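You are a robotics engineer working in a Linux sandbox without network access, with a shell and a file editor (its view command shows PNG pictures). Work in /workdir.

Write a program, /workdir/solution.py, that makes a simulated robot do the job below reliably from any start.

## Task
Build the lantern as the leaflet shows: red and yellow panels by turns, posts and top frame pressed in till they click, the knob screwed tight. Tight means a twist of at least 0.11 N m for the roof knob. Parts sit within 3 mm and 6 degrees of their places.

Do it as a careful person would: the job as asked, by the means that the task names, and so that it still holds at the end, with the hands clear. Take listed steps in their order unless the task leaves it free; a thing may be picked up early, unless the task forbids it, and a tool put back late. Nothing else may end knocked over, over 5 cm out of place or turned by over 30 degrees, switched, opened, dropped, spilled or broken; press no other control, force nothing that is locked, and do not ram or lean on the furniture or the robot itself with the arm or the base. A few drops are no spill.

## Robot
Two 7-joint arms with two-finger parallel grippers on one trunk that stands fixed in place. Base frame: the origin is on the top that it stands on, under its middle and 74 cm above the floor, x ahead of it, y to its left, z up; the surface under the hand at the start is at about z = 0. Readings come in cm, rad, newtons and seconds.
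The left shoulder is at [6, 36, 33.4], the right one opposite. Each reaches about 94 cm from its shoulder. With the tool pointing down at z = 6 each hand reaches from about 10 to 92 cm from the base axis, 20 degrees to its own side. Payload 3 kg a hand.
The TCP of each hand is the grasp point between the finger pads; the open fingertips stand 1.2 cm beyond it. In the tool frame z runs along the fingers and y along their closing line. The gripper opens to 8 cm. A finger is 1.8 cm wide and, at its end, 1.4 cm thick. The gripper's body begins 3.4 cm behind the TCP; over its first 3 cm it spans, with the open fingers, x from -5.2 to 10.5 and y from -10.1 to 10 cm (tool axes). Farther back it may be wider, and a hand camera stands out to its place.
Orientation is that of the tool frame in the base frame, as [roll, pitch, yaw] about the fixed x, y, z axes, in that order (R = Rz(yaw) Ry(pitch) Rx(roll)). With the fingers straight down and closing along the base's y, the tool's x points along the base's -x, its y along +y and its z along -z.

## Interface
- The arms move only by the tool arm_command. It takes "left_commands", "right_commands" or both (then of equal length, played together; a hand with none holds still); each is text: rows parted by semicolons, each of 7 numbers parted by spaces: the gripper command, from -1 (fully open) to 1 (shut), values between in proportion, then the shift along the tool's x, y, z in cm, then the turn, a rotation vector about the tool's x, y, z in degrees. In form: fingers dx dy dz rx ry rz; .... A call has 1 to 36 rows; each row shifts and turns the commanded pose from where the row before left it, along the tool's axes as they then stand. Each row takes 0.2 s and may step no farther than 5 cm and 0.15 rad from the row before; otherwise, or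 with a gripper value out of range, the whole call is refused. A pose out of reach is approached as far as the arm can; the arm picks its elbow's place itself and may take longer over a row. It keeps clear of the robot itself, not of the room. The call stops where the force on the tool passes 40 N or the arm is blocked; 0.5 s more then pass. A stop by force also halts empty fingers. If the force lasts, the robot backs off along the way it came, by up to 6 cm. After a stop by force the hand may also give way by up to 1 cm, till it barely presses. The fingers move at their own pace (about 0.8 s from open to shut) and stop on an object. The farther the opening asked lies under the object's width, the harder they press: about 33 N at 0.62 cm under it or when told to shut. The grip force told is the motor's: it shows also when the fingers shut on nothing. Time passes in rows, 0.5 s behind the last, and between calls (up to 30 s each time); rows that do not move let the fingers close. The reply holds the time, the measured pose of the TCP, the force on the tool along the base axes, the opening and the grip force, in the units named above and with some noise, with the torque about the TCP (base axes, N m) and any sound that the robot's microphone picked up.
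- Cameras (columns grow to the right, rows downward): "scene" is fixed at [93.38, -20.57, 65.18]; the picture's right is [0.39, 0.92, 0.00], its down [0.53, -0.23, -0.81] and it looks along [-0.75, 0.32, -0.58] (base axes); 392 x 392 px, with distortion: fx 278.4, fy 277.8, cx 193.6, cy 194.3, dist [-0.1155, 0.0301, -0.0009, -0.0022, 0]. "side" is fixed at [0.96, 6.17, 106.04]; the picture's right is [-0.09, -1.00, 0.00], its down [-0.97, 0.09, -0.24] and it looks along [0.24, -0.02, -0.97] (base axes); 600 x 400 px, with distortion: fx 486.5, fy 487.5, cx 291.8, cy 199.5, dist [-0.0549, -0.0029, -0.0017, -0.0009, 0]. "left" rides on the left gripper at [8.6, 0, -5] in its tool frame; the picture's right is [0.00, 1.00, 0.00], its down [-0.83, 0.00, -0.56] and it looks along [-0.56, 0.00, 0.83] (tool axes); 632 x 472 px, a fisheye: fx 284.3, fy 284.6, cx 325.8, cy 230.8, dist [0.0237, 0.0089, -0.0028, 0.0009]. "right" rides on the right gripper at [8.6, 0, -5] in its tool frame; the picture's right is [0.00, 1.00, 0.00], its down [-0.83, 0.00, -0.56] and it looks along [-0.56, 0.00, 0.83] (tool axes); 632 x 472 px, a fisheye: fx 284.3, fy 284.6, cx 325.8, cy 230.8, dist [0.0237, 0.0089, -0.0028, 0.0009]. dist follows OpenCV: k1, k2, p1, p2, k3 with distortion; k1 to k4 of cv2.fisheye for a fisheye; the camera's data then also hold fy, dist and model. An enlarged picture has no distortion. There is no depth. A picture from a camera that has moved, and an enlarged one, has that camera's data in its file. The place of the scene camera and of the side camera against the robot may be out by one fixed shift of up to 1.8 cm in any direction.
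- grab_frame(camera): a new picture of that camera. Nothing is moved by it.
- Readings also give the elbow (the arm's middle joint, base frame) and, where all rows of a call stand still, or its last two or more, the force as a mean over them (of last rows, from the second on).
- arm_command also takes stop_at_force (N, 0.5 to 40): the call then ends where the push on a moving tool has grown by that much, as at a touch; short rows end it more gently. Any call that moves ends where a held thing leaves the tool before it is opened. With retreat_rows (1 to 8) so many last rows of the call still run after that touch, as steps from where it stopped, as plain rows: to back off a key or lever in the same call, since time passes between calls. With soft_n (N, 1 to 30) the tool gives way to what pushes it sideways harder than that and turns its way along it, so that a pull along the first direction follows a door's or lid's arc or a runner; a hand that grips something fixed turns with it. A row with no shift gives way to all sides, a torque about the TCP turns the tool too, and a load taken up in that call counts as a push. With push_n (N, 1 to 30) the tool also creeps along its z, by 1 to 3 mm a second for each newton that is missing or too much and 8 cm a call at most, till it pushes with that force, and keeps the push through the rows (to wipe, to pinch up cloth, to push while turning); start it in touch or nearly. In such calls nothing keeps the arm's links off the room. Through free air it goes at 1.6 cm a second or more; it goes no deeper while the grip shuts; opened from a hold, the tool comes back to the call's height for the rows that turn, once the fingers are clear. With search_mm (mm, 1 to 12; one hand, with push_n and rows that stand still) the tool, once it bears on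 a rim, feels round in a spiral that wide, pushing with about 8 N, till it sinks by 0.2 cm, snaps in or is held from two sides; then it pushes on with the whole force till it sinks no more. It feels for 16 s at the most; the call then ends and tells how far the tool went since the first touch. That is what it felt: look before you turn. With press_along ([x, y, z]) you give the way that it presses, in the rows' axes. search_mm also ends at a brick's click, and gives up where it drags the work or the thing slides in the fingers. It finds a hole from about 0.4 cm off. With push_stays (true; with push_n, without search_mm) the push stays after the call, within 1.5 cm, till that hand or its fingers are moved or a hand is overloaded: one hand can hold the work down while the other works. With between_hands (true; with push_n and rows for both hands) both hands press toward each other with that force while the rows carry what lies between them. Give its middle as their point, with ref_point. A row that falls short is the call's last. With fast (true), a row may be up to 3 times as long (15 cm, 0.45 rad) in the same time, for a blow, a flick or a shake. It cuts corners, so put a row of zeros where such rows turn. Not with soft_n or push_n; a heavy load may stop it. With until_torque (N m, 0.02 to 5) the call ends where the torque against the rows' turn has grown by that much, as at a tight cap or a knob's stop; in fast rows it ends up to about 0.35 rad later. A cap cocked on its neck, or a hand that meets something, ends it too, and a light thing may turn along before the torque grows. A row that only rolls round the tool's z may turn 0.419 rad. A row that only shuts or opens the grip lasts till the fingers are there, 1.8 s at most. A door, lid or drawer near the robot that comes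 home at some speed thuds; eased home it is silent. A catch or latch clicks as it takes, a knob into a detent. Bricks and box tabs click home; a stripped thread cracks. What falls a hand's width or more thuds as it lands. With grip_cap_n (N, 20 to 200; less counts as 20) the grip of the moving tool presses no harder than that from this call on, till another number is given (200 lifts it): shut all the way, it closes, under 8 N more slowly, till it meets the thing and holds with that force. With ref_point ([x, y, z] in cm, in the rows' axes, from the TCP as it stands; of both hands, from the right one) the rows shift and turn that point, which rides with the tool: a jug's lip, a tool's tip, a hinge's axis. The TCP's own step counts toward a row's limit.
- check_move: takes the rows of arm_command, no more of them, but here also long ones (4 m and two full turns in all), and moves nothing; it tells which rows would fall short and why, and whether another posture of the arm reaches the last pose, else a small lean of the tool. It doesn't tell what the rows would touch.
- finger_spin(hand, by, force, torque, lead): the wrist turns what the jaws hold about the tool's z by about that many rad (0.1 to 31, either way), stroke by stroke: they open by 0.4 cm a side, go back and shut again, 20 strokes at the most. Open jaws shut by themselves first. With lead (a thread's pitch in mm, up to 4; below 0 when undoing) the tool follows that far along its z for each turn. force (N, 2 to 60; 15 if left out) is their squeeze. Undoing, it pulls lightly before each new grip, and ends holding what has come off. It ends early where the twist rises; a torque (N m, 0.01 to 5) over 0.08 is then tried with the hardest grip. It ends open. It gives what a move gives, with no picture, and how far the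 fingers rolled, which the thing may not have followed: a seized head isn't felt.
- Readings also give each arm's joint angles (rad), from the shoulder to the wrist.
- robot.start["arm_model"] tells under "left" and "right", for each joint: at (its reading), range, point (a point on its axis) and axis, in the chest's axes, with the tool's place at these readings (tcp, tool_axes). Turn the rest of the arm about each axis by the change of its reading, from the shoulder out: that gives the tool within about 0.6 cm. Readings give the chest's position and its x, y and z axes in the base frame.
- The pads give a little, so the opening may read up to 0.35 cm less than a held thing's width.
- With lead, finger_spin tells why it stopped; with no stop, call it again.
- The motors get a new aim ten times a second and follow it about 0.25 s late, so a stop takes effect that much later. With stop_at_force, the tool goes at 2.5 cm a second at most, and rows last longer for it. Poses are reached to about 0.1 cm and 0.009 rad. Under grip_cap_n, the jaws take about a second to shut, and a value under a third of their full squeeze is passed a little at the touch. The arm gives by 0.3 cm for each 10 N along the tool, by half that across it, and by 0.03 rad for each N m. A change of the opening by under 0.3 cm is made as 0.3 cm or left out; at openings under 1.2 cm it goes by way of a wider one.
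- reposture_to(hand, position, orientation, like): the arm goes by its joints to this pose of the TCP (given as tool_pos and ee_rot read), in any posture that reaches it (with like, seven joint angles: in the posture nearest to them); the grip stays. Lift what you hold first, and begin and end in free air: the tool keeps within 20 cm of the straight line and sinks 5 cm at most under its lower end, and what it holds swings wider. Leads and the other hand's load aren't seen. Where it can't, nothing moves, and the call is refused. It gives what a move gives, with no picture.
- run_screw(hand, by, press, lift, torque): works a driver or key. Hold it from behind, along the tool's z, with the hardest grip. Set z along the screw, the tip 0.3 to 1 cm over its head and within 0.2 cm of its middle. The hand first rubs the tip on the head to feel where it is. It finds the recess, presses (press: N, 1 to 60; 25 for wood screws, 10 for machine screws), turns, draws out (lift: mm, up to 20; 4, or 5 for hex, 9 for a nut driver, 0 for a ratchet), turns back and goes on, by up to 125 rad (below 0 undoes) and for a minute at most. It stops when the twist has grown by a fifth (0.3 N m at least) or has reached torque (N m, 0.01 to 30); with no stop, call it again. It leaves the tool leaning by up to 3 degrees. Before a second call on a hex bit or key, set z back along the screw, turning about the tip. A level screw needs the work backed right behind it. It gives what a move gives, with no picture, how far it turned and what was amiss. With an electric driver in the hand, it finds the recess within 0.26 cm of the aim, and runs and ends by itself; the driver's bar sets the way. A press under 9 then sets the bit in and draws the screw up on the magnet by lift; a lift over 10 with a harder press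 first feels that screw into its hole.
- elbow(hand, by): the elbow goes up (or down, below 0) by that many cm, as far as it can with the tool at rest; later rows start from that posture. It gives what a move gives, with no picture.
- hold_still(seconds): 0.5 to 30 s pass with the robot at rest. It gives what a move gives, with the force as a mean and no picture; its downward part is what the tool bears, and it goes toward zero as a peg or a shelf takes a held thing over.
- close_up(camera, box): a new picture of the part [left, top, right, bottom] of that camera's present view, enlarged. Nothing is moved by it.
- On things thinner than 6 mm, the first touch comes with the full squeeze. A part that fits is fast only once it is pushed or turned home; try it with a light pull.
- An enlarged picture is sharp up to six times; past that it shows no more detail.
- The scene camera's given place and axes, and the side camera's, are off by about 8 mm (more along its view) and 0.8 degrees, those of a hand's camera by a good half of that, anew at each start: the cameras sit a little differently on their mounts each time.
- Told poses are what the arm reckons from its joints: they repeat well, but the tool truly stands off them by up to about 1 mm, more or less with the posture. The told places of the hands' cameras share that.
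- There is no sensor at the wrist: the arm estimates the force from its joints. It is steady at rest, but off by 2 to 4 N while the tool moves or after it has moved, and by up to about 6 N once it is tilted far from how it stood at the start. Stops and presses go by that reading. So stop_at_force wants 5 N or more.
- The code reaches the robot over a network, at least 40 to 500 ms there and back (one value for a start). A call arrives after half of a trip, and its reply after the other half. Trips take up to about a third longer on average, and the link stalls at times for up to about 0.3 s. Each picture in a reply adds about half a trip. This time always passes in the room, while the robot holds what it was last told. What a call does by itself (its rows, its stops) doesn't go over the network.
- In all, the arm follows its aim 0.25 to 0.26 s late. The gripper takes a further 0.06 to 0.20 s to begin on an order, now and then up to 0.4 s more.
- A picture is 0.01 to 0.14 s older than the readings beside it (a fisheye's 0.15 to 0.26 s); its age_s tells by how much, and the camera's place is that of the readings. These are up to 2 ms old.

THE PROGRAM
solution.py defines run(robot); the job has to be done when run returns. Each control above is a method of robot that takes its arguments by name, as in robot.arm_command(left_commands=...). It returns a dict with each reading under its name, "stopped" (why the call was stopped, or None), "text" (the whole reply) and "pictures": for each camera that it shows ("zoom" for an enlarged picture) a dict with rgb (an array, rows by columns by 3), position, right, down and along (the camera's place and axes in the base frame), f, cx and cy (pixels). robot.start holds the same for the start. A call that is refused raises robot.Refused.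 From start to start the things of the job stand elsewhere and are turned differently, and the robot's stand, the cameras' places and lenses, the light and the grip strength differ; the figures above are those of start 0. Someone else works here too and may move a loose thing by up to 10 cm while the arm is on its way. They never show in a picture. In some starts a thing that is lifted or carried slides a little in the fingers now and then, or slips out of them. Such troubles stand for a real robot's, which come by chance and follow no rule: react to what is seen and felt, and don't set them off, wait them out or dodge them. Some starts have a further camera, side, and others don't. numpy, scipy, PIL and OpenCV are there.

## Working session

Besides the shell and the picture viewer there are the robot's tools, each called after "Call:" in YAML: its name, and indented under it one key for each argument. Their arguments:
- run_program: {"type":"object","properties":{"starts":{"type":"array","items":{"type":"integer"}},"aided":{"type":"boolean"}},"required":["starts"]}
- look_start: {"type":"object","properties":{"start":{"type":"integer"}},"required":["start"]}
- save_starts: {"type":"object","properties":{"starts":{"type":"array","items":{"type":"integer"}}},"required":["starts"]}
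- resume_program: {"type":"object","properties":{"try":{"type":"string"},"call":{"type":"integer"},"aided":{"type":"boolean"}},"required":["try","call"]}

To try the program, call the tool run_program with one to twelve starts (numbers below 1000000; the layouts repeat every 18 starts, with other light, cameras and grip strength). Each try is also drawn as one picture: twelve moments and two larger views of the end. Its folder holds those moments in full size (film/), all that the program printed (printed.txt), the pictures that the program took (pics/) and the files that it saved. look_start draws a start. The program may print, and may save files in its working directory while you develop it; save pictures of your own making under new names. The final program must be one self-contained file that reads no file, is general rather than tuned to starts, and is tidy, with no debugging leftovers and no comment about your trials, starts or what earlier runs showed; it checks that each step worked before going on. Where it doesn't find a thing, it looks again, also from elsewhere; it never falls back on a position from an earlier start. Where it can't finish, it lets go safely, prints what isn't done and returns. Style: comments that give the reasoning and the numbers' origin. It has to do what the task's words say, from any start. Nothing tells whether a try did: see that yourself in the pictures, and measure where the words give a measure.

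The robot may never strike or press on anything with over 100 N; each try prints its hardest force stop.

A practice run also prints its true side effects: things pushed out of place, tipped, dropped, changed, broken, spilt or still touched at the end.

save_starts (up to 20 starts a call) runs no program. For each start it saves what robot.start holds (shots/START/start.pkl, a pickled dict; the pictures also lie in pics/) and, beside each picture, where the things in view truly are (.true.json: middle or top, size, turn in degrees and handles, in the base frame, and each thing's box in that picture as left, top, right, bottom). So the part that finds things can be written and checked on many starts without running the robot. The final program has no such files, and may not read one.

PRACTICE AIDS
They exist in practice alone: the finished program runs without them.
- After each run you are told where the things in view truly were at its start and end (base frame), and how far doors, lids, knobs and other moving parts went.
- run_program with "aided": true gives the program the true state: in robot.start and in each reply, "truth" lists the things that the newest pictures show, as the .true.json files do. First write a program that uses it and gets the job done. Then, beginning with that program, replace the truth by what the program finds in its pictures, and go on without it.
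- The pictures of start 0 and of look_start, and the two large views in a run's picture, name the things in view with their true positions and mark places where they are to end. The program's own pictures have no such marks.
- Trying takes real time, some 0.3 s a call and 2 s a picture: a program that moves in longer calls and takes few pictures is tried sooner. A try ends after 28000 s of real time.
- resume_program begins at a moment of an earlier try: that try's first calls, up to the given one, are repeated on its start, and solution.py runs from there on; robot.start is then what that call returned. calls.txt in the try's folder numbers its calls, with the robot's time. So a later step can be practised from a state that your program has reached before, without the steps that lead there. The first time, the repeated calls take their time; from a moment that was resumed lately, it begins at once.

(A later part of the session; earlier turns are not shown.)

```bash
cd /workdir; cat src/2_vision*; cat src/3_kinds*
```

```text
# ------------------------------------------------------------------------------------------------
# Pictures, and fitting a part's edges to them
# ------------------------------------------------------------------------------------------------

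class View:
    """One picture of a hand camera, whole (fisheye) or enlarged (pinhole)."""

    def __init__(self, picture, mount):
        self.picture = picture
        # The blur takes out the grain; the offset keeps colour ratios sane in black places.
        self.rgb = cv2.GaussianBlur(picture["rgb"].astype(np.float32), (0, 0), 1.0) + 4
        axes = np.array([picture["right"], picture["down"], picture["along"]]).T
        self.told = shift(*picture["position"])
        self.told[:3, :3] = Rotation.from_matrix(axes).as_matrix()
        self.blockers = NO_BALLS        # parts of the robot that stand in the picture
        self.remount(mount)

    def remount(self, mount):
        """`mount` is the step from the told to the true camera pose, in the camera's own axes."""
        self.pose = self.told @ nudged(np.eye(4), mount)
        self.eye = self.pose[:3, 3]

    def pixels(self, local):
        """Where points given in the camera's frame show in the picture."""
        p = self.picture
        if p.get("model") == "fisheye":
            off_axis = np.hypot(local[..., 0], local[..., 1]) + 1e-9
            theta = np.arctan2(off_axis, local[..., 2])
            scale = theta * np.polyval([*p["dist"][::-1], 1], theta ** 2) / off_axis
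        else:
            scale = 1 / np.maximum(local[..., 2], 1e-3)
        return np.stack([p["cx"] + p["f"] * local[..., 0] * scale,
                         p["cy"] + p.get("fy", p["f"]) * local[..., 1] * scale], -1)

    def project(self, points):
        return self.pixels((points - self.eye) @ self.pose[:3, :3])

    def inside(self, pixels, border=4):
        size = np.array(self.rgb.shape[1::-1])
        return np.all((pixels > border) & (pixels < size - border), axis=-1)

    def usable(self, pixels):
        """Leaves out a whole picture's black corners and the palm, which fills it from row 410 on."""
        if self.picture.get("model") != "fisheye":
            return self.inside(pixels)
        centre = self.picture["cx"], self.picture["cy"]
        return self.inside(pixels) & (length(pixels - centre) < 300) & (pixels[..., 1] < 410)


def sample(image, pixels):
    """Interpolated values at a 2-D array of pixels."""
    pixels = pixels.astype(np.float32)
    return cv2.remap(image, pixels[..., 0], pixels[..., 1], cv2.INTER_LINEAR,
                     borderMode=cv2.BORDER_REPLICATE)


def hidden(eye, points, spheres):
    """Which points lie behind one of the spheres, as seen from the eye."""
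    rays, centres = points - eye, spheres[:, :3] - eye
    along = unit(rays) @ centres.T
    missed_by = (centres ** 2).sum(1) - along ** 2
    in_front = (along > 0) & (along < length(rays)[:, None] - spheres[:, 3])
    return (in_front & (missed_by < spheres[:, 3] ** 2)).any(1)


# Points on a model's edges, the edge's direction there, the way across it, and the weights of
# red, green and blue whose sum rises that way.
Edges = namedtuple("Edges", "points along across contrast")

# Weights for the contrasts that occur. Each uses the colour that the inner side lacks the most.
OFF_GOLD = (-0.5, -0.5, 1.0)
OFF_RED = (-1.0, 1.0, 0.0)          # also off the red-brown wood
OFF_WARM = (-1.0, 0.0, 1.0)
OFF_DARK = (0.4, 0.4, 0.2)
ONTO_RED = (1.0, -1.0, 0.0)


def edges(points, along, across, contrast):
    return Edges(points, *(np.broadcast_to(np.asarray(v, float), points.shape)
                           for v in (along, across, contrast)))


def joined(parts):
    return Edges(*(np.vstack(column) for column in zip(*parts)))


def chosen(parts, keep):
    return Edges(*(column[keep] for column in parts))


def moved_edges(pose, parts):
    axes = pose[:3, :3].T
    return Edges(apply(pose, parts.points), parts.along @ axes, parts.across @ axes, parts.contrast)


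def ring(radius, height, contrast, count=16):
    out = circle(1, 0, count)
    return edges(circle(radius, height, count), np.cross(UP, out), out, contrast)


def line(start, end, across, contrast, count=8):
    start, end = np.array(start, float), np.array(end, float)
    return edges(np.linspace(start, end, count), unit(end - start), across, contrast)


def sixfold(*parts):
    return joined([moved_edges(turn("z", 60 * k), part) for k in range(6) for part in parts])


def silhouette(profile, eye, contrast, hexagon=False):
    """The outline of a turned solid, or of a hexagonal one with corners on its x axis, as seen from
    the eye. The profile lists (radius, height) from the bottom up."""
    radii, heights = np.array(profile, float).T
    if hexagon:
        parts = [sixfold(line([0.95 * r, 0.0866 * r, h], [0.55 * r, 0.7794 * r, h], UP, contrast))
                 for r, h in profile]
    else:
        parts = [ring(r, h, contrast, int(np.clip(24 * r, 12, 60))) for r, h in profile if r > 0.1]
        for (r0, h0), (r1, h1) in zip(profile, profile[1:]):
            # A cone's two outline generators are where a plane through the eye touches it.
            cosine = (r0 + (r1 - r0) * (eye[2] - h0) / (h1 - h0)) / (length(eye[:2]) + 1e-9)
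            for side in (-1, 1) if abs(cosine) < 1 and h1 - h0 > 0.2 else ():
                around = heading(eye) + side * np.degrees(np.arccos(cosine))
                low, high = circle(r0, h0, 1, around)[0], circle(r1, h1, 1, around)[0]
                parts.append(line(0.9 * low + 0.1 * high, 0.1 * low + 0.9 * high, UP, contrast,
                                  int(np.clip(3 * (h1 - h0), 3, 24))))
    points, along, _, weights = joined(parts)
    sight = unit(points - eye)
    across = unit(np.cross(along, sight))
    depths = np.sinh(np.linspace(-6, 6, 161)) * 0.05      # dense near the edge, out to 10 cm

    def strikes(side):
        ray = (points + side * across)[:, None] + sight[:, None] * depths[:, None]
        radius = length(ray[..., :2])
        if hexagon:
            radius = (ray @ circle(1 / 0.866, 0, 6, 30).T).max(-1)
        return (radius < np.interp(ray[..., 2], heights, radii, left=-1, right=-1)).any(1)

    # A candidate is on the outline if a ray just to one side strikes the solid and the other misses.
    ahead, behind = strikes(0.03), strikes(-0.03)
    return chosen(Edges(points, along, across * np.where(ahead, -1, 1)[:, None], weights), ahead != behind)


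# step: the fitted parameters; doubt: their standard deviations; share: the part of the visible
# model edges that the pictures confirm; count: how many edge points do so.
Fit = namedtuple("Fit", "step doubt share count")

EDGE_MIN = 0.06         # the least relative colour change that counts as an edge; grain gives 0.02
EDGE_NOISE = 3.0        # px; well above the scatter, as model errors are shared by many points


def edge_responses(view, pixels, normals, contrast, reach, signed):
    """How strongly each edge shows at offsets of -reach ... reach px along its normal."""
    offsets = np.arange(-reach - 1.5, reach + 1.51, 0.5)
    track = pixels[:, None] + offsets[:, None] * normals[:, None]
    beside = (normals[:, ::-1] * [-1, 1])[:, None]
    colours = sum(sample(view.rgb, track + k * beside) for k in (-2, 0, 2))
    # Dividing by the local mean makes the response independent of the light, while a step in it
    # stays symmetric, so that its middle is the edge.
    mean = cv2.blur(colours, (25, 1), borderType=cv2.BORDER_REPLICATE)[:, 3:-3]
    change = ((colours[:, 6:] - colours[:, :-6]) / mean * contrast[:, None]).sum(2)
    return change if signed else np.abs(change)


def fit_edges(kind, views, placing, sigma, spheres=NO_BALLS):
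    """Fits the parameters of `placing(step, view)`, the kind's pose in the view's camera frame.

    `sigma` tells how far each parameter may be off. A random search over that range finds the
    basin, so that no edge is taken for its neighbour; Gauss-Newton rounds then finish."""
    count = len(sigma)

    def measure(scaled, reach):
        """Per edge point: its responses, and how far (px) one sigma of each parameter moves it."""
        responses, slopes = [], []
        for view in views:
            local = placing(scaled * sigma, view)
            model = kind.outline(inverse(local)[:3, 3])
            seen = view.inside(view.pixels(apply(local, model.points)))
            seen &= ~hidden(view.eye, apply(view.pose @ local, model.points), np.vstack([spheres, view.blockers]))
            if not seen.any():
                continue
            points, along, across, contrast = chosen(model, seen)
            pixels, ahead, outside = (view.pixels(apply(local, points + 0.01 * d))
                                      for d in (0, along, across))
            normals = unit((ahead - pixels)[:, ::-1] * [1, -1])
            normals *= np.sign(((outside - pixels) * normals).sum(1))[:, None]
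            probes = np.array([placing((scaled + 0.01 * e) * sigma, view) for e in np.eye(count)])
            slopes.append(((view.pixels(apply(probes, points)) - pixels) * normals).sum(2).T / 0.01)
            responses.append(edge_responses(view, pixels, normals, contrast, reach, kind.signed))
        return (np.vstack(responses), np.vstack(slopes)) if slopes else (None, None)

    scaled, reach = np.zeros(count), 90
    failure = Fit(scaled, sigma, 0.0, 0)
    responses, slopes = measure(scaled, reach)
    if responses is None:
        return failure
    votes = np.clip(responses / (4 * EDGE_MIN) - 0.2, 0, 1).astype(np.float32)
    rows, typical = np.arange(len(votes)), np.median(length(slopes))
    elite, scatter = np.zeros((1, count)), 1.3
    for _ in range(8):
        slack = max(1.0, 0.3 * scatter * typical)
        widened = cv2.blur(cv2.dilate(votes, np.ones((1, 2 * int(slack) + 1))), (2 * int(slack) + 1, 1))
        tries = elite[RANDOM.integers(len(elite), size=900)] + scatter * RANDOM.normal(size=(900, count))
        tries = np.vstack([elite, tries])
        columns = np.clip(np.rint(2 * (tries @ slopes.T + reach)), 0, 4 * reach).astype(int)
        scores = widened[rows, columns].mean(1) - 0.004 * (tries ** 2).sum(1)
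        elite, scatter = tries[np.argsort(-scores)[:12]], scatter * 0.55
    scaled = elite[0]

    for reach in (8, 5, 4, 3):
        responses, slopes = measure(scaled, reach)
        if responses is None:
            return failure
        offsets = np.arange(-reach, reach + 0.1, 0.5)
        peak = 1 + np.argmax((responses * np.exp(-0.5 * (offsets / reach) ** 2))[:, 1:-1], 1)
        before, top, after = (responses[np.arange(len(peak)), peak + k] for k in (-1, 0, 1))
        found = offsets[peak] + 0.5 * np.clip((before - after) / (2 * (before - 2 * top + after) - 1e-9), -1, 1)
        change = np.zeros(count)
        for _ in range(6):
            error = found - slopes @ change
            weight = (top > EDGE_MIN) / (1 + (error / (0.25 * reach)) ** 2) / EDGE_NOISE ** 2
            normal = slopes.T @ (weight[:, None] * slopes) + np.eye(count)
            change = np.linalg.solve(normal, slopes.T @ (weight * found) - scaled)
        scaled = scaled + change
    good = (top > EDGE_MIN) & (np.abs(error) < 1.5)
    return Fit(scaled * sigma, np.sqrt(np.diag(inverse(normal))) * sigma, good.mean(), int(good.sum()))


def fit_pose(kind, pose, views, sigma, spheres=NO_BALLS):
    """The kind's pose near the given one that fits the views best, and the fit itself."""
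    fit = fit_edges(kind, views, lambda step, view: inverse(view.pose) @ nudged(pose, step), sigma, spheres)
    return nudged(pose, fit.step), fit


# ------------------------------------------------------------------------------------------------
# The things on the table. All sizes were measured in enlarged pictures. Each thing's frame has its
# origin in the middle of its foot, z up, and x through a corner or along the width.
# ------------------------------------------------------------------------------------------------

def slab(width, thickness, height, eye, contrast):
    """The outline of an upright box as seen from the eye."""
    half = np.array([width, thickness, height]) / 2
    middle, axes, parts = half * UP, np.eye(3), []
    for i, j, k in ((0, 1, 2), (1, 2, 0), (2, 0, 1)):
        for a, b in itertools.product((-1, 1), repeat=2):
            faces = [(a * (eye - middle)[j] > half[j]), (b * (eye - middle)[k] > half[k])]
            if faces[0] != faces[1]:
                edge = middle + (a * axes[j] + b * axes[k]) * half
                outward = unit(np.cross(axes[i], edge - eye))
                outward *= np.sign(outward @ (edge - middle))
                end = axes[i] * max(0.3 * half[i], half[i] - 0.2)
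                parts.append(line(edge - end, edge + end, outward, contrast, 8 + int(2 * half[i])))
    return joined(parts)


def band(radius, low, high, eye, contrast):
    """The two borders of a painted band round a cylinder, on the side that faces the eye."""
    facing = circle(1, 0, 24) @ unit(eye * [1, 1, 0]) > 0.4
    return joined([chosen(ring(radius, height, contrast, 24)._replace(across=np.tile(way * UP, (24, 1))), facing)
                   for height, way in ((low, -1), (high, 1))])


def discs(radii, height, size):
    """Rings of spheres that fill a flat round body."""
    return np.vstack([balls(circle(r, height, max(1, int(4.5 * r / size))), size) for r in radii])


def column(radius, low, high):
    return balls(lattice([0], [0], np.linspace(low, high, 2 + int((high - low) / radius))), radius)


def rectangle(half_x, half_y, height, count):
    run = np.linspace(-1, 1, count)
    return np.vstack([lattice(run * half_x, [-half_y, half_y], [height]),
                      lattice([-half_x, half_x], run * half_y, [height])])


def lying(axis_height, slope=0.0):
    """The rest pose of a round part on its side, its foot's middle at the given height."""
    return shift(0, 0, axis_height) @ turn("y", 90 + slope)


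STANDING = np.eye(4)
ALL_ROUND = tuple(range(0, 360, 15))

# A place to take a part: a frame on it with y along the closing line, the part's width there, the
# turns of that frame about the part's axis that are as good, and how much the grip is disliked.
Grip = namedtuple("Grip", "frame width spins cost")

# How a part goes home: how far it sinks from the first touch, the height above its seat from which
# it is aimed, the push (N), and whether it clicks.
Fitting = namedtuple("Fitting", "depth hover force clicks")


def grips(heights, width, spins=ALL_ROUND, cost=0.0):
    """The first height is the best; the others keep the hand farther from what is below."""
    return [Grip(shift(0, 0, height), width, spins, cost + 0.5 * k) for k, height in enumerate(heights)]


class Kind:
    """marks: (colour, +1 or -1, points) where a colour should or should not show.
    colours: all that it shows, so that no other thing is found in it.
    rests: the poses in which it can lie on a flat top. period: its symmetry about z (0: round)."""
    colours = ("red", "brown", "gold", "amber", "straw")
    rests = (STANDING,)
    period = 0
    signed = True       # whether its edges have a known bright side

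    def outline(self, eye):
        raise NotImplementedError


class Tray(Kind):
    name, period = "tray", 180
    half, floor = (14.0, 14.25), 0.6
    marks = [("blue", 1, np.vstack([rectangle(13.5, 13.75, 0.9, 7), rectangle(11.5, 11.75, 0.6, 4)])),
             ("blue", -1, rectangle(14.7, 14.95, 0.9, 7))]
    spheres = balls(rectangle(13.8, 14.05, 1.15, 41), 0.4)


class Leaflet(Kind):
    """The board leans back at 57 degrees. Its frame lies under its top edge, x toward its back."""
    name, period = "leaflet", 360
    board = shift(-17.2) @ turn("y", -57)
    marks = [("pale", 1, apply(board, np.vstack([lattice([0.8, 30.7], np.linspace(-20, 20, 7), [0]),
                                                 lattice(np.linspace(3, 28, 5), [-20.3, 20.3], [0])]))),
             ("pale", -1, apply(board, np.vstack([lattice([-1.2], np.linspace(-20, 20, 9), [0]),
                                                  lattice([1, 4, 7], [-23, 23], [0])])))]
    spheres = balls(np.vstack([apply(board, lattice(np.linspace(1, 30.5, 15), np.linspace(-20, 20, 19), [-0.8])),
                               lattice(np.arange(-15, 2, 2.2), np.linspace(-20, 20, 19), [-1.0])]), 1.5)


class Base(Kind):
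    name, period, colours = "base", 60, ("brown", "amber")
    top = 2.4
    marks = [("brown", 1, np.vstack([circle(3.8, 2.4, 6), circle(7.2, 2.2, 6), circle(6.2, 2.2, 6, 30)])),
             ("brown", -1, np.vstack([circle(9.6, 0.6, 6), circle(8.4, 0.6, 6, 30)])),
             ("blue", -1, circle(3.2, 2.4, 6, 30))]
    spheres = discs([3.5, 5.4, 7.0], 1.2, 1.15)
    # The dark insides of the holes and slots begin below the 0.15 cm chamfers.
    openings = sixfold(moved_edges(shift(6), ring(0.41, 2.25, OFF_DARK, 12)),
                       *(moved_edges(turn("z", 30), line([5.196 + 0.18 * side, -1.9, 2.25],
                                                         [5.196 + 0.18 * side, 1.9, 2.25],
                                                         [side, 0, 0], OFF_DARK, 7)) for side in (-1, 1)))

    def outline(self, eye):
        return joined([self.openings, silhouette([(8.5, 0), (8.5, 1.1), (7.85, 1.11), (7.85, 2.3)], eye, OFF_WARM,
                                                 hexagon=True)])


class Holder(Kind):
    name, rests = "candle holder", (STANDING, lying(2.25), shift(0, 0, 2.8) @ turn("y", 180))
    marks = [("gold", 1, np.vstack([circle(1.9, 2.5, 8), circle(1.9, 0.3, 8)])),
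             ("gold", -1, np.vstack([circle(3.4, 1.4, 10)]))]
    spheres = np.vstack([discs([1.55], z, 0.7) for z in (0.7, 1.4, 2.1)])
    grips, fitting = grips([2.7, 3.1], 4.5), Fitting(1.2, 3.0, 8, False)

    def outline(self, eye):
        return silhouette([(2.25, 0), (2.25, 2.8)], eye, OFF_GOLD)


class Candle(Kind):
    name, rests, signed = "candle", (STANDING, lying(1.8)), False
    # The body hardly differs from the table in colour, so the small flame has to give it away.
    marks = [("amber", 1, lattice([0], [0], [5.5, 5.9])),
             ("amber", -1, np.vstack([circle(1.4, 5.0, 8), circle(1.2, 1.0, 4)]))]
    spheres = np.vstack([discs([1.1], z, 0.7) for z in (0.7, 1.8, 3.0, 4.1)] + [column(0.45, 5.2, 6.6)])
    grips, fitting = grips([4.2, 4.7], 3.6), Fitting(2.5, 4.5, 8, False)

    def outline(self, eye):
        return silhouette([(1.8, 0), (1.8, 4.8)], eye, (-0.4, 0.2, 1.2))


class Post(Kind):
    name, rests = "post", (STANDING, lying(0.6))
    marks = [("red", 1, lattice([0], [0], np.linspace(2.6, 9.6, 8))),
             ("red", -1, np.vstack([circle(1.3, z, 4) for z in (3, 6, 9)])),
             ("red", -1, lattice([0], [0], [0.3, 11.9]))]
    spheres = np.vstack([column(0.6, 1.7, 10.5), column(0.4, 0.4, 1.0), column(0.3, 11.3, 11.8)])
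    grips, fitting = grips([10.0, 10.6], 1.2), Fitting(1.1, 3.0, 22, True)      # it snaps at 13 to 15 N

    def outline(self, eye):
        whole = silhouette([(0.4, 0), (0.4, 1.09), (0.6, 1.1), (0.6, 11.1), (0.3, 11.11), (0.3, 11.7),
                            (0.15, 12.1)], eye, OFF_RED)
        height = whole.points[:, 2:]
        contrast = np.where(height < 1.095, OFF_WARM, np.where(height > 11.105, OFF_GOLD, OFF_RED))
        return joined([whole._replace(contrast=contrast),
                       band(0.6, 1.65, 2.0, eye, ONTO_RED), band(0.6, 10.2, 10.5, eye, ONTO_RED)])


class Panel(Kind):
    period = 180
    rests = (STANDING, lying(0.15) @ turn("z", 90))
    spheres = balls(lattice(np.linspace(-1.85, 1.85, 6), [0], np.linspace(0.35, 10.65, 15)), 0.35)
    # Only a grip on its faces fits between the posts. It is aimed from above their tops.
    grips = grips([9.7, 10.3], 0.3, (0, 180)) + grips([10.3, 11.0], 4.4, (90, 270), 2.0)
    fitting = Fitting(1.2, 13.5, 8, False)

    def __init__(self, name, colour):
        self.name = name
        self.marks = [(colour, 1, lattice([-1.4, 1.4], [0], np.linspace(2.2, 9.9, 6))),
                      (colour, -1, np.vstack([lattice([-2.6, 2.6], [0], [3, 6, 9]),
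                                              lattice([-1, 1], [0], [0.6, 11.5])]))]

    def outline(self, eye):
        return slab(4.4, 0.3, 11.0, eye, (-0.3, 0.7, 0.3))     # the rim is dark brown


class Frame(Kind):
    name, period, colours = "top frame", 60, ("brown", "gold", "amber")
    marks = [("brown", 1, np.vstack([circle(6.9, 0.8, 6), circle(5.5, 0.8, 6, 30)])),
             ("brown", -1, np.vstack([circle(8.6, 0.6, 6), circle(7.6, 0.6, 6, 30)])),
             ("brown", -1, circle(3.1, 0.7, 6, 30))]
    spheres = np.vstack([balls(sixfold(*(line([r, 0, 0.6], [r * 0.58, r * 0.72, 0.6], UP, UP, 6) for r in (5.7, 6.9)),
                                       line([1.6, 0, 0.6], [4.8, 0, 0.6], UP, UP, 4)).points, 0.6),
                         column(1.1, 1.1, 2.2), column(0.3, 3.4, 6.5)])
    grips, fitting = grips([3.7], 2.2), Fitting(1.0, 3.0, 35, True)
    holes = sixfold(moved_edges(shift(6), ring(0.35, 1.2, OFF_DARK, 12)))

    def outline(self, eye):
        return joined([self.holes, silhouette([(7.6, 0), (7.6, 1.2)], eye, OFF_WARM, hexagon=True),
                       silhouette([(0.3, 3.6), (0.3, 6.8)], eye, OFF_GOLD)])


class Roof(Kind):
    name = "roof"
    marks = [("red", 1, np.vstack([circle(7.4, 0.6, 10), circle(4.0, 1.5, 6)])),
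             ("red", -1, circle(9.6, 0.3, 12)),
             ("gold", 1, circle(0.9, 4.6, 4))]
    spheres = np.vstack([discs([r], z, size) for r, z, size in
                         ((8.0, 0.3, 0.5), (7.0, 0.2, 0.6), (5.8, 0.3, 0.7), (4.4, 0.6, 0.9), (2.6, 1.0, 1.3),
                          (0.8, 2.6, 0.7), (0.8, 3.9, 0.7))])
    grips, fitting = grips([4.75], 3.0), Fitting(3.0, 7.0, 8, False)

    def outline(self, eye):
        # The rim is scalloped, but the gold hub is sharp against the red around it.
        return joined([ring(8.5, 0.2, OFF_WARM, 48), ring(1.5, 4.6, (0.7, -1.0, 0.3), 40),
                       ring(0.36, 4.6, OFF_DARK, 16)])


class Knob(Kind):
    name, rests = "knob", (STANDING, lying(1.28))
    profile = [(0.86, 0), (1.28, 0.3), (1.28, 1.6), (0.5, 2.33), (0.75, 2.75), (0.63, 3.23), (0.02, 3.8)]
    marks = [("gold", 1, np.vstack([circle(0.9, 0.5, 4), circle(0.9, 1.4, 4, 45), lattice([0], [0], [2.4, 2.8, 3.2])])),
             ("gold", -1, np.vstack([circle(2.1, 1.0, 6), circle(1.4, 3.0, 6), lattice([0], [0], [-0.8, 4.4])]))]
    spheres = np.vstack([discs([0.68], z, 0.6) for z in (0.6, 1.3)] + [column(0.7, 2.4, 3.0)])
    # A lying knob can also be taken from foot to tip, where its sides can't be reached.
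    grips = grips([1.45, 1.9], 2.55) + [Grip(shift(0, 0, 1.9) @ turn("y", -90) @ turn("z", yaw), 3.8, (0,), 3.0)
                                        for yaw in (-90, 90)]
    fitting = Fitting(0.36, 2.5, 6, False)

    def outline(self, eye):
        return silhouette(self.profile, eye, OFF_GOLD)


TRAY, LEAFLET, BASE, HOLDER, CANDLE, POST = Tray(), Leaflet(), Base(), Holder(), Candle(), Post()
RED, YELLOW = Panel("red panel", "red"), Panel("yellow panel", "straw")
FRAME, ROOF, KNOB = Frame(), Roof(), Knob()

# The parts in the leaflet's order, with their seats on the base. The knob's is where its thread starts.
HOLES = [turn("z", 60 * k) @ shift(6, 0, 1.3) for k in range(6)]
SLOTS = [turn("z", 30 + 60 * k) @ shift(5.196, 0, 1.2) @ turn("z", 90) for k in range(6)]
STEPS = [(HOLDER, [shift(0, 0, 1.2)]), (CANDLE, [shift(0, 0, 1.5)]), (POST, HOLES), (RED, SLOTS[0::2]),
         (YELLOW, SLOTS[1::2]), (FRAME, [shift(0, 0, 12.4)]), (ROOF, [shift(0, 0, 13.6)]),
         (KNOB, [shift(0, 0, 18.84)])]


class Lantern(Kind):
    """The base together with the parts that sit on it without play."""
    name = "lantern"

    def __init__(self, parts):
        self.parts = [(BASE, STANDING)] + [(p.kind, p.seat) for p in parts if p.kind in (POST, FRAME, ROOF)]

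    def outline(self, eye):
        return joined([moved_edges(seat, kind.outline(apply(inverse(seat), eye[None])[0]))
                       for kind, seat in self.parts])


class Upper(Kind):
    """A part whose foot is hidden up to some height."""

    def __init__(self, kind, height):
        self.kind, self.height, self.name, self.signed = kind, height, kind.name, kind.signed

    def outline(self, eye):
        whole = self.kind.outline(eye)
        return chosen(whole, whole.points[:, 2] > self.height)
```

```bash
cd /workdir; cat src/4_finding*; cat src/5_arm*
```

```text
# ------------------------------------------------------------------------------------------------
# Finding things by their colours
# ------------------------------------------------------------------------------------------------

def chroma(rgb):
    """Log ratios of red and blue to green, which light and shade leave alone."""
    return np.log(rgb[..., ::2] / rgb[..., 1:2])


def table_chroma(views):
    """The bare table's colour, against which a camera's colour cast is taken out. It is the
    commonest colour in front of the robot, at the table's height."""
    spots, found = lattice(np.arange(5, 60, 2), np.arange(-60, 61, 2), [0]), []
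    for view in views:
        pixels = view.project(spots)
        found.append(chroma(sample(view.rgb, pixels[None])[0][view.usable(pixels)]))
    found = np.vstack(found)
    peers = [(length(found - colour) < 0.04).sum() * (colour[0] > colour[1]) for colour in found[::5]]
    typical = found[::5][np.argmax(peers)]
    return np.median(found[length(found - typical) < 0.08], axis=0)


def colour_maps(view, table):
    """For each colour a picture that runs from -1 (surely not) to 1 (surely it). The limits lie
    halfway between the measured colours of the parts, relative to the table's."""
    red, blue = np.moveaxis(chroma(view.rgb) - table.astype(np.float32), -1, 0)
    cool = blue - red
    maps = {"blue": (cool - 0.42) / 0.12,
            "red": (red - 0.45) / 0.12,
            "brown": (0.13 - np.hypot(red - 0.25, blue + 0.16)) / 0.06,
            "gold": np.minimum(-blue - 0.33, 0.55 - red) / 0.1,
            "amber": (-blue - 0.14) / 0.08,
            "straw": (0.11 - np.hypot(red - 0.06, blue + 0.18)) / 0.05,
            "pale": np.minimum((cool - 0.05) / 0.04, (0.4 - cool) / 0.1)}
    rows, columns = np.indices(red.shape)
    usable = view.usable(np.dstack([columns, rows])) & ~covered(view, view.blockers)
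    return {name: np.clip(value, -1, 1) * usable for name, value in maps.items()}


def covered(view, spheres):
    """The part of the picture that the spheres cover."""
    mask = np.zeros(view.rgb.shape[:2], np.uint8)
    rays = spheres[:, :3] - view.eye
    near = (unit(rays) @ view.pose[:3, 2] > 0.1) & (length(rays) > spheres[:, 3])
    radii = view.picture["f"] * (spheres[:, 3] + 0.4) / length(rays)
    for pixel, radius in zip(view.project(spheres[near, :3]), radii[near]):
        cv2.circle(mask, (int(pixel[0]), int(pixel[1])), int(1.1 * radius) + 1, 1, -1)
    return mask > 0


class Search:
    """Scores poses of one kind against the colours in some views.

    Where a known thing covers the picture nothing speaks against a pose, since the thing may hide
    it; and nothing speaks for it either if that thing has the same colour."""

    def __init__(self, kind, views, known):
        self.kind, self.layers = kind, []
        for view in views:
            maps = {colour: view.colours[colour].copy() for colour, _, _ in kind.marks}
            for thing in known:
                if thing.kind is TRAY:
                    continue
                mask = covered(view, thing.spheres)
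                for colour, image in maps.items():
                    image[mask] = 0 if colour in thing.kind.colours else np.maximum(image[mask], 0)
            self.layers.append((view, maps))

    def scores(self, poses):
        """About 1 for a pose that all views confirm; 0 or less where there is nothing."""
        poses, groups = poses.astype(np.float32), []
        for colour, sign, points in self.kind.marks:
            marks, total, weight = apply(poses, points), 0, 0.1
            for view, maps in self.layers:
                pixels = view.project(marks)
                value = sample(maps[colour], pixels)
                nearness = np.minimum(1, 40 / length(poses[:, :3, 3] - view.eye)) ** 2
                total = total + nearness * sign * value.mean(1)
                weight = weight + nearness * (0.25 + 0.75 * (value != 0).mean(1))
            groups.append(total / weight)
        # Bare table meets every "should not", so the worst group of marks counts for half.
        return (np.min(groups, axis=0) + np.mean(groups, axis=0)) / 2

    def refine(self, poses, sigma, rounds=7):
        """The best pose near the given ones, by a random search that narrows, and its score."""
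        for k in range(rounds):
            parents = poses[RANDOM.integers(len(poses), size=500)]
            steps = RANDOM.normal(size=(500, 6)) * sigma * 0.7 ** k
            children = parents.copy()
            children[:, :3, :3] = Rotation.from_rotvec(steps[:, 3:]).as_matrix() @ parents[:, :3, :3]
            pivot = self.kind.spheres[:, :3].mean(0)
            children[:, :3, 3] += steps[:, :3] + (parents - children)[:, :3, :3] @ pivot
            poses = np.vstack([poses, children])
            scores = self.scores(poses)
            poses = poses[np.argsort(-scores)[:10]]
        return poses[0], scores.max()

    def best(self, spots, rests, yaws=None):
        """Tries the rest poses at every spot and in every direction, and refines the best."""
        size = np.ptp(self.kind.spheres[:, :2], axis=0).max()
        turned = []
        for rest in rests:
            period = self.kind.period if abs(rest[2, 2]) > 0.9 else 360
            middle = apply(rest, self.kind.spheres[:, :3]).mean(0)
            turned += [turn("z", yaw) @ shift(*-middle[:2]) @ rest
                       for yaw in yaws or np.arange(0, max(period, 1), 15)]
        seeds, values = [], []
        for pose in turned:
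            poses = np.repeat(pose[None], len(spots), 0)
            poses[:, :3, 3] += spots
            scores = self.scores(poses)
            top = np.argsort(-scores)[:20]
            seeds += list(poses[top])
            values += list(scores[top])
        seeds = np.array(seeds)[np.argsort(values)[::-1][:20]]
        return self.refine(seeds, spread(0.4 + 0.03 * size, 0, 0, 8))


class Thing:
    def __init__(self, kind, pose, racked=False):
        self.kind, self.pose = kind, pose
        self.racked = racked        # it stands in a socket or slot of a tray
        self.seat = None            # its pose on the base, once it is part of the lantern
        self.known = racked         # its pose is known well enough to choose a grip
        self.set_down = 0           # how often it has been set down for a new grip

    @property
    def spheres(self):
        return moved_balls(self.pose, self.kind.spheres)

    @property
    def middle(self):
        return self.spheres[:, :3].mean(0)


class Table:
    """What is known to stand on the table."""
    AREA = (-8, 70), (-64, 64)      # as far as the arms can work

    def __init__(self):
        self.things = []
        self.stands = {POST: [], RED: [], YELLOW: []}     # the trays' sockets and slots

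    def of(self, kind):
        return [thing for thing in self.things if thing.kind is kind]

    def spheres(self, *without):
        return np.vstack([NO_BALLS] + [thing.spheres for thing in self.things if thing not in without])

    def floor(self, points):
        """The height of the top under each point: a tray's floor or the table."""
        heights = np.zeros(len(points))
        for tray in self.of(TRAY):
            heights[np.all(np.abs(apply(inverse(tray.pose), points)[:, :2]) < TRAY.half, 1)] = TRAY.floor
        return heights

    def spots(self, xs, ys, step):
        points = lattice(np.arange(*xs, step), np.arange(*ys, step), [0])
        return points + self.floor(points)[:, None] * UP

    def search(self, kind, views, *without):
        return Search(kind, views, [thing for thing in self.things if thing not in without])

    def find(self, kind, views, area=AREA, rests=None, yaws=None, without=()):
        """The likeliest pose of a thing of this kind, and its score."""
        step = np.clip(np.ptp(kind.marks[0][2], axis=0).max() / 7, 0.5 if kind is CANDLE else 0.9, 2.5)
        spots = self.spots(*area, step) * [1, 1, kind is not TRAY]
        return self.search(kind, views, *without).best(spots, rests or kind.rests, yaws)

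    def read_racks(self, views):
        """Each tray has a row of six places, 4.2 cm apart, along one of its long sides."""
        def rows(offset):
            return [np.array([tray.pose @ shift(4.2 * (k - 2.5), side * offset, TRAY.floor) @ turn("z", 90)
                              for k in range(6)]) for tray in self.of(TRAY) for side in (-1, 1)]

        search = self.search(POST, views)
        sockets = max(rows(10.75), key=lambda row: search.scores(row).sum())
        self.things += [Thing(POST, pose, racked=True) for pose in sockets]
        searches = self.search(RED, views), self.search(YELLOW, views)
        slots = max(rows(9.75), key=lambda row: np.maximum(*(s.scores(row) for s in searches)).sum())
        # Only a panel's top shows past its neighbours, and only where it is seen from the side.
        votes, tops = np.zeros(6), apply(slots, lattice([-1.4, -0.7, 0.7, 1.4], [0], [8.5, 9.2, 9.9]))
        for view in views:
            sight = tops.mean(1) - view.eye
            facing = np.abs(unit(sight) @ slots[0][:3, 1]) * (40 / length(sight)) ** 2
            votes += facing * sample(view.colours["red"] - view.colours["straw"], view.project(tops)).mean(1)
        self.things += [Thing(RED if vote > np.median(votes) else YELLOW, pose, racked=True)
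                        for pose, vote in zip(slots, votes)]
        slots = list(slots)
        self.stands = {POST: list(sockets), RED: slots, YELLOW: slots}

    def remember_stand(self, thing):
        """A part measured in its rack shows exactly where that socket or slot is."""
        stands = self.stands[thing.kind]
        mouth = apply(thing.pose, 1.5 * UP[None])[0]
        nearest = np.argmin([length(stand[:3, 3] - mouth) for stand in stands])
        stands[nearest] = shift(*mouth[:2], thing.pose[2, 3]) @ turn("z", heading(thing.pose[:3, 0]))

# ------------------------------------------------------------------------------------------------
# The hand's shape, and the arms
# ------------------------------------------------------------------------------------------------

OPEN = 8.0
SHOULDER_HEIGHT = 33.4
SHOULDERS = np.array([[6.0, 36.0], [6.0, -36.0]])
# The robot's fixed parts: the two arm pedestals, and the mast with its foot and bracket.
PEDESTALS = balls(np.vstack([lattice([6], [-36, 36], np.arange(3, 36, 4)), lattice([1], [-36, 36], [3, 8])]), 8.0)
MAST = np.vstack([column(5.5, 2, 8), column(4.0, 12, 60), balls(lattice(np.arange(-9, 6, 2), [-2.5, 0, 2.5], [11]), 2.2)])


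def downward(yaw, pitch=0.0):
    """Fingers down and camera toward -x, then pitched so that the camera rises, then yawed."""
    return turn("z", yaw) @ turn("y", 180 + pitch)


def hand_boxes(width):
    """The hand as boxes in the tool frame: rows of middle and half size."""
    inner = width / 2
    spans = [(-1.7, 1.7, -10.2, 10.2, -5.0, -3.4), (-2.3, 2.3, -10.2, 10.2, -10.3, -5.0),      # palm
             (-5.2, -2.3, -1.7, 1.7, -8.5, -4.5), (2.3, 7.5, -1.5, 1.5, -10.3, -6.5),          # bracket
             (7.5, 11.0, -1.5, 1.5, -8.5, -4.4), (-4.4, 4.4, -4.4, 4.4, -18.0, -10.3)]         # camera, flange
    for near, far, low, high in ((0.0, 1.4, -0.9, 1.2), (0.1, 2.0, -2.0, -0.9), (0.3, 2.6, -3.4, -2.0)):
        spans += [(-0.9, 0.9, inner + near, inner + far, low, high),
                  (-0.9, 0.9, -inner - far, -inner - near, low, high)]
    spans = np.array(spans, np.float32)
    return (spans[:, ::2] + spans[:, 1::2]) / 2, (spans[:, 1::2] - spans[:, ::2]) / 2


def finger_spheres(width):
    return np.array([[x, side * (width / 2 + out), z, 0.7] for side in (-1, 1) for x in (-0.35, 0.35)
                     for out, z in ((0.7, 0.6), (0.7, -0.3), (1.2, -1.2), (1.7, -2.1), (1.9, -3.0))])


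def hand_gaps(tools, width, spheres):
    """For each tool pose the least distance from the hand to the spheres; at most 10."""
    gaps = np.full(len(tools), 10.0)
    for k in range(0, len(tools), 50):
        batch = tools[k:k + 50]
        near = spheres[(length(spheres[:, None, :3] - batch[:, :3, 3]).min(1) < 22 + spheres[:, 3])]
        if len(near):
            local = apply(inverse(batch), near[:, :3]).astype(np.float32)
            for middle, half in zip(*hand_boxes(width)):
                outside = np.maximum(np.abs(local - middle) - half, 0)
                gaps[k:k + 50] = np.minimum(gaps[k:k + 50], (np.sqrt(np.einsum("ijk,ijk->ij", outside, outside))
                                                             - near[:, 3]).min(1))
    return gaps


def lowest(tools, width):
    """The height of the hand's lowest point."""
    middles, halves = hand_boxes(width)
    return (apply(tools, middles)[..., 2] - np.abs(tools[:, 2, :3]) @ halves.T).min(1)


def sphere_gap(these, those):
    if not len(these) or not len(those):
        return np.inf
    return (cdist(these[:, :3], those[:, :3]) - these[:, 3:] - those[:, 3]).min()


def raised(pose, height):
    return shift(0, 0, height) @ pose


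def rows_through(poses, fingers):
    """The command rows that lead through the poses."""
    steps = [step_between(np.eye(4), inverse(a) @ b) for a, b in zip(poses, poses[1:])]
    return [" ".join(f"{v:.4f}" for v in (fingers, *step[:3], *np.degrees(step[3:]))) for step in steps]


class Link:
    """The line to the robot. It keeps the newest readings and counts the clicks heard."""

    def __init__(self, robot):
        self.robot, self.readings, self.clicks = robot, dict(robot.start), 0

    def call(self, control, **arguments):
        reply = getattr(self.robot, control)(**arguments)
        self.readings.update(reply)
        self.count = getattr(self, "count", 0) + 1  #DEV
        if control != "check_move" and (reply["stopped"] or "heard" in reply["text"] or "reach" in reply["text"]): note("   !", self.count, control, [r[:110] for r in reply["text"].splitlines() if r.startswith(("stopped", "heard")) or "reach" in r])  #DEV
        self.clicks += any(row.startswith("heard") and ("snap" in row or "click" in row)
                           for row in reply["text"].splitlines())
        return reply


class Arm:
    # Ranges (rad) of the joints that limit this job: shoulder lift, elbow, wrist pitch and roll.
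    LIFT, ELBOW, PITCH, ROLL = 1.728, (0.105, 3.037), (-0.576, 3.124), (-3.648, 2.077)

    def __init__(self, link, name):
        self.link, self.name = link, name
        self.side = 1 if name == "left" else -1
        self.shoulder = np.array([6.0, 36.0 * self.side, SHOULDER_HEIGHT])
        self.fingers = -1.0
        self.mount, self.table = np.zeros(6), None
        self.lens = View(link.robot.start["pictures"][name], self.mount)
        self.camera = inverse(self.pose) @ self.lens.told

    def reading(self, name):
        return np.array(self.link.readings[f"{self.name}_{name}"], float)

    @property
    def pose(self):
        pose = shift(*self.reading("tool_pos"))
        pose[:3, :3] = Rotation.from_euler("xyz", self.reading("ee_rot")).as_matrix()
        return pose

    @property
    def width(self):
        return float(self.reading("gripper_width"))

    # ---- kinematics; the link lengths are those of robot.start["arm_model"]

    @property
    def spheres(self):
        """The arm as it stands, from the shoulder to the palm."""
        flange = self.pose @ shift(0, 0, -20.7)
        wrist = flange @ turn("z", self.side * np.degrees(self.reading("joint angles")[6])) @ shift(8.8)
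        bones = [self.shoulder, self.reading("elbow"), wrist[:3, 3], flange[:3, 3], apply(self.pose, -12 * UP[None])[0]]
        palm = apply(self.pose, np.vstack([lattice([0], [-8, -4, 0, 4, 8], [-6.5]), [[9, 0, -6.5], [0, 0, -2]]]))
        return np.vstack([balls(np.linspace(a, b, 6), 6.0) for a, b in zip(bones, bones[1:])] + [balls(palm, 3.0)])

    def postures(self, tools):
        """The easiest posture for each tool pose: its strain (infinite if there is none), the
        wrist's roll, and points along the wrist and forearm. With the roll given, the other joints
        follow in closed form, so all rolls are tried."""
        rolls = np.linspace(*self.ROLL, 67)[1:-1]
        wrists = tools[:, None] @ np.array([shift(0, 0, -20.7) @ turn("z", self.side * np.degrees(roll)) @ shift(8.8)
                                            for roll in rolls])
        axes, centres = wrists[..., :3, :3], wrists[..., :3, 3]
        x, y, z = np.einsum("nkij,nki->jnk", axes, self.shoulder - centres)
        upper, fore = np.hypot(8.25, 31.6), np.hypot(8.25, 38.4)
        with np.errstate(invalid="ignore"):
            elbow = (np.arctan(8.25 / 31.6) + np.arctan(8.25 / 38.4)
                     + np.arccos((x * x + y * y + z * z - upper ** 2 - fore ** 2) / (2 * upper * fore)))
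            out = 8.25 * (1 - np.cos(elbow)) + 31.6 * np.sin(elbow)
            back = -8.25 * np.sin(elbow) - 31.6 * np.cos(elbow) - 38.4
            twist = -np.arcsin(y / out)
        pitch = (np.arctan2(out * np.cos(twist), back) - np.arctan2(x, z) + 1.5) % (2 * np.pi) - 1.5
        across = 8.25 * np.cos(twist)
        local = np.stack([across * np.cos(pitch) + 38.4 * np.sin(pitch), -8.25 * np.sin(twist),
                          across * np.sin(pitch) - 38.4 * np.cos(pitch)], -1)
        elbows = centres + np.einsum("nkij,nkj->nki", axes, local)
        rise = (elbows[..., 2] - SHOULDER_HEIGHT) / upper
        spare = np.minimum.reduce([self.ELBOW[1] - elbow, elbow - 0.6, pitch - self.PITCH[0], self.PITCH[1] - pitch,
                                   np.broadcast_to(np.minimum(rolls - self.ROLL[0], self.ROLL[1] - rolls), x.shape),
                                   rise + 0.1])
        strain = 3 * np.clip(1 - spare / 0.4, 0, 1) ** 2 + 0.4 * twist ** 2 + 0.6 * (1 - rise)
        strain = np.where(spare > 0, strain, np.inf)
        best = np.arange(len(tools)), np.argmin(strain, 1)
        wrist, flange = centres[best], apply(tools, -20.7 * UP[None])[:, 0]
        links = [flange, (flange + wrist) / 2] + [wrist + part * (elbows[best] - wrist) for part in (0, 0.15, 0.3, 0.5)]
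        return strain[best], rolls[best[1]], np.nan_to_num(np.stack(links, 1))

    def attitude(self, pose, roll):
        """The pose as position, lean and yaw. The yaw counts on past a half turn as the wrist's roll
        does, so that going straight between two attitudes never crosses the roll's end stop."""
        axis = np.cross(-UP, pose[:3, 2])
        lean = unit(axis) * np.radians(angle_between(-UP, pose[:3, 2]))
        yaw = heading(Rotation.from_rotvec(-lean).apply(-pose[:3, 0]))
        expected = heading(pose[:3, 3] - self.shoulder) + self.side * np.degrees(roll)
        return np.r_[pose[:3, 3], lean, expected + wrapped(yaw - expected)]

    def route(self, start, goal, height, roll=None):
        """Poses from start to goal: straight up, out into the open, across, and straight down.
        The hand turns only in the open, where it is far from the pedestals and the mast."""
        rolls = self.postures(np.array([start, goal]))[1]
        ends = [self.attitude(start, rolls[0] if roll is None else roll), self.attitude(goal, rolls[1])]
        lifted, free = [end.copy() for end in ends], [end.copy() for end in ends]
        for up, out in zip(lifted, free):
            up[2] = out[2] = max(up[2], height)
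            out[:2] = np.clip(up[0], 32, 52), self.side * np.clip(self.side * up[1], -18, 66)
        steps = 1 + int(max(abs(ends[1][6] - ends[0][6]) / 40, np.degrees(length(ends[1][3:6] - ends[0][3:6])) / 25))
        if abs(ends[1][6] - ends[0][6]) < 10 and length(ends[1][:2] - ends[0][:2]) < 12 and steps == 1:
            free = lifted
        keys = [ends[0], lifted[0], *np.linspace(*free, steps + 1), lifted[1], ends[1]]
        keys = [key for key, before in zip(keys[1:], keys) if np.abs(key - before).max() > 1e-6]
        return [nudged(downward(key[6]), key[:6]) for key in keys]

    # ---- moving

    def reaches(self, path):
        """Asks the robot, whose own reckoning of its joints and its body has the last word."""
        try:
            rows = ";".join(rows_through([self.pose, *path], self.fingers))
            return "fall short" not in self.link.call("check_move", **{f"{self.name}_commands": rows})["text"]
        except self.link.robot.Refused:
            return False

    def follow(self, path, **options):
        """Goes through the poses; returns why the robot stopped, or None. The rows start from the
        measured pose, so each move also takes out the error that the one before left."""
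        rows = rows_through(subdivided([self.pose, *path], 4.5, 7.5), self.fingers)
        for k in range(0, len(rows), 36):
            reply = self.link.call("arm_command", **{f"{self.name}_commands": ";".join(rows[k:k + 36])}, **options)
            if reply["stopped"]:
                return reply["stopped"]
        return None

    def settle(self, pose, within=0.035):
        """Joint friction leaves a move up to 0.1 cm short; small corrections take that out."""
        for _ in range(4):
            error = step_between(self.pose, pose)
            if length(error[:3]) < within and length(error[3:]) < 0.005:
                break
            self.follow([pose])

    def reposture(self, pose):
        try:
            self.link.call("reposture_to", hand=self.name, position=[float(v) for v in pose[:3, 3]],
                           orientation=[float(v) for v in Rotation.from_matrix(pose[:3, :3]).as_euler("xyz")])
        except self.link.robot.Refused:
            pass        # the caller sees that the arm hasn't arrived

    def rest(self):
        """A picture is up to 0.26 s older than its readings, so the arm must have come to rest."""
        self.link.call("hold_still", seconds=0.5)

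    def set_width(self, width):
        self.fingers = 1 - width / 4
        self.follow([self.pose])

    # ---- looking

    def picture(self, reply, name, blockers):
        view = View(reply["pictures"][name], self.mount)
        self.link.pictures = getattr(self.link, "pictures", 0) + 1; view.number, view.truth, view.tool = self.link.pictures, reply.get("truth"), self.pose  #DEV
        view.blockers = np.vstack([moved_balls(self.pose, finger_spheres(self.width)), blockers])
        return view

    def glance(self, blockers=NO_BALLS):
        return self.picture(self.link.call("grab_frame", camera=self.name), self.name, blockers)

    def zoom(self, points, blockers=NO_BALLS):
        """An enlarged picture that just holds the points. 105 px is the sixfold enlargement."""
        pixels = self.lens.pixels(apply(inverse(self.pose @ self.camera @ nudged(np.eye(4), self.mount)), points))
        size = np.array(self.lens.rgb.shape[1::-1])
        low, high = np.clip(pixels.min(0), 0, size), np.clip(pixels.max(0), 0, size)
        half = np.clip((high - low).max() / 2 + 15, 53, 190)
        middle = np.clip((low + high) / 2, half, size - half)
        box = [int(v) for v in (*(middle - half), *(middle + half))]
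        return self.picture(self.link.call("close_up", camera=self.name, box=box), "zoom", blockers)
```

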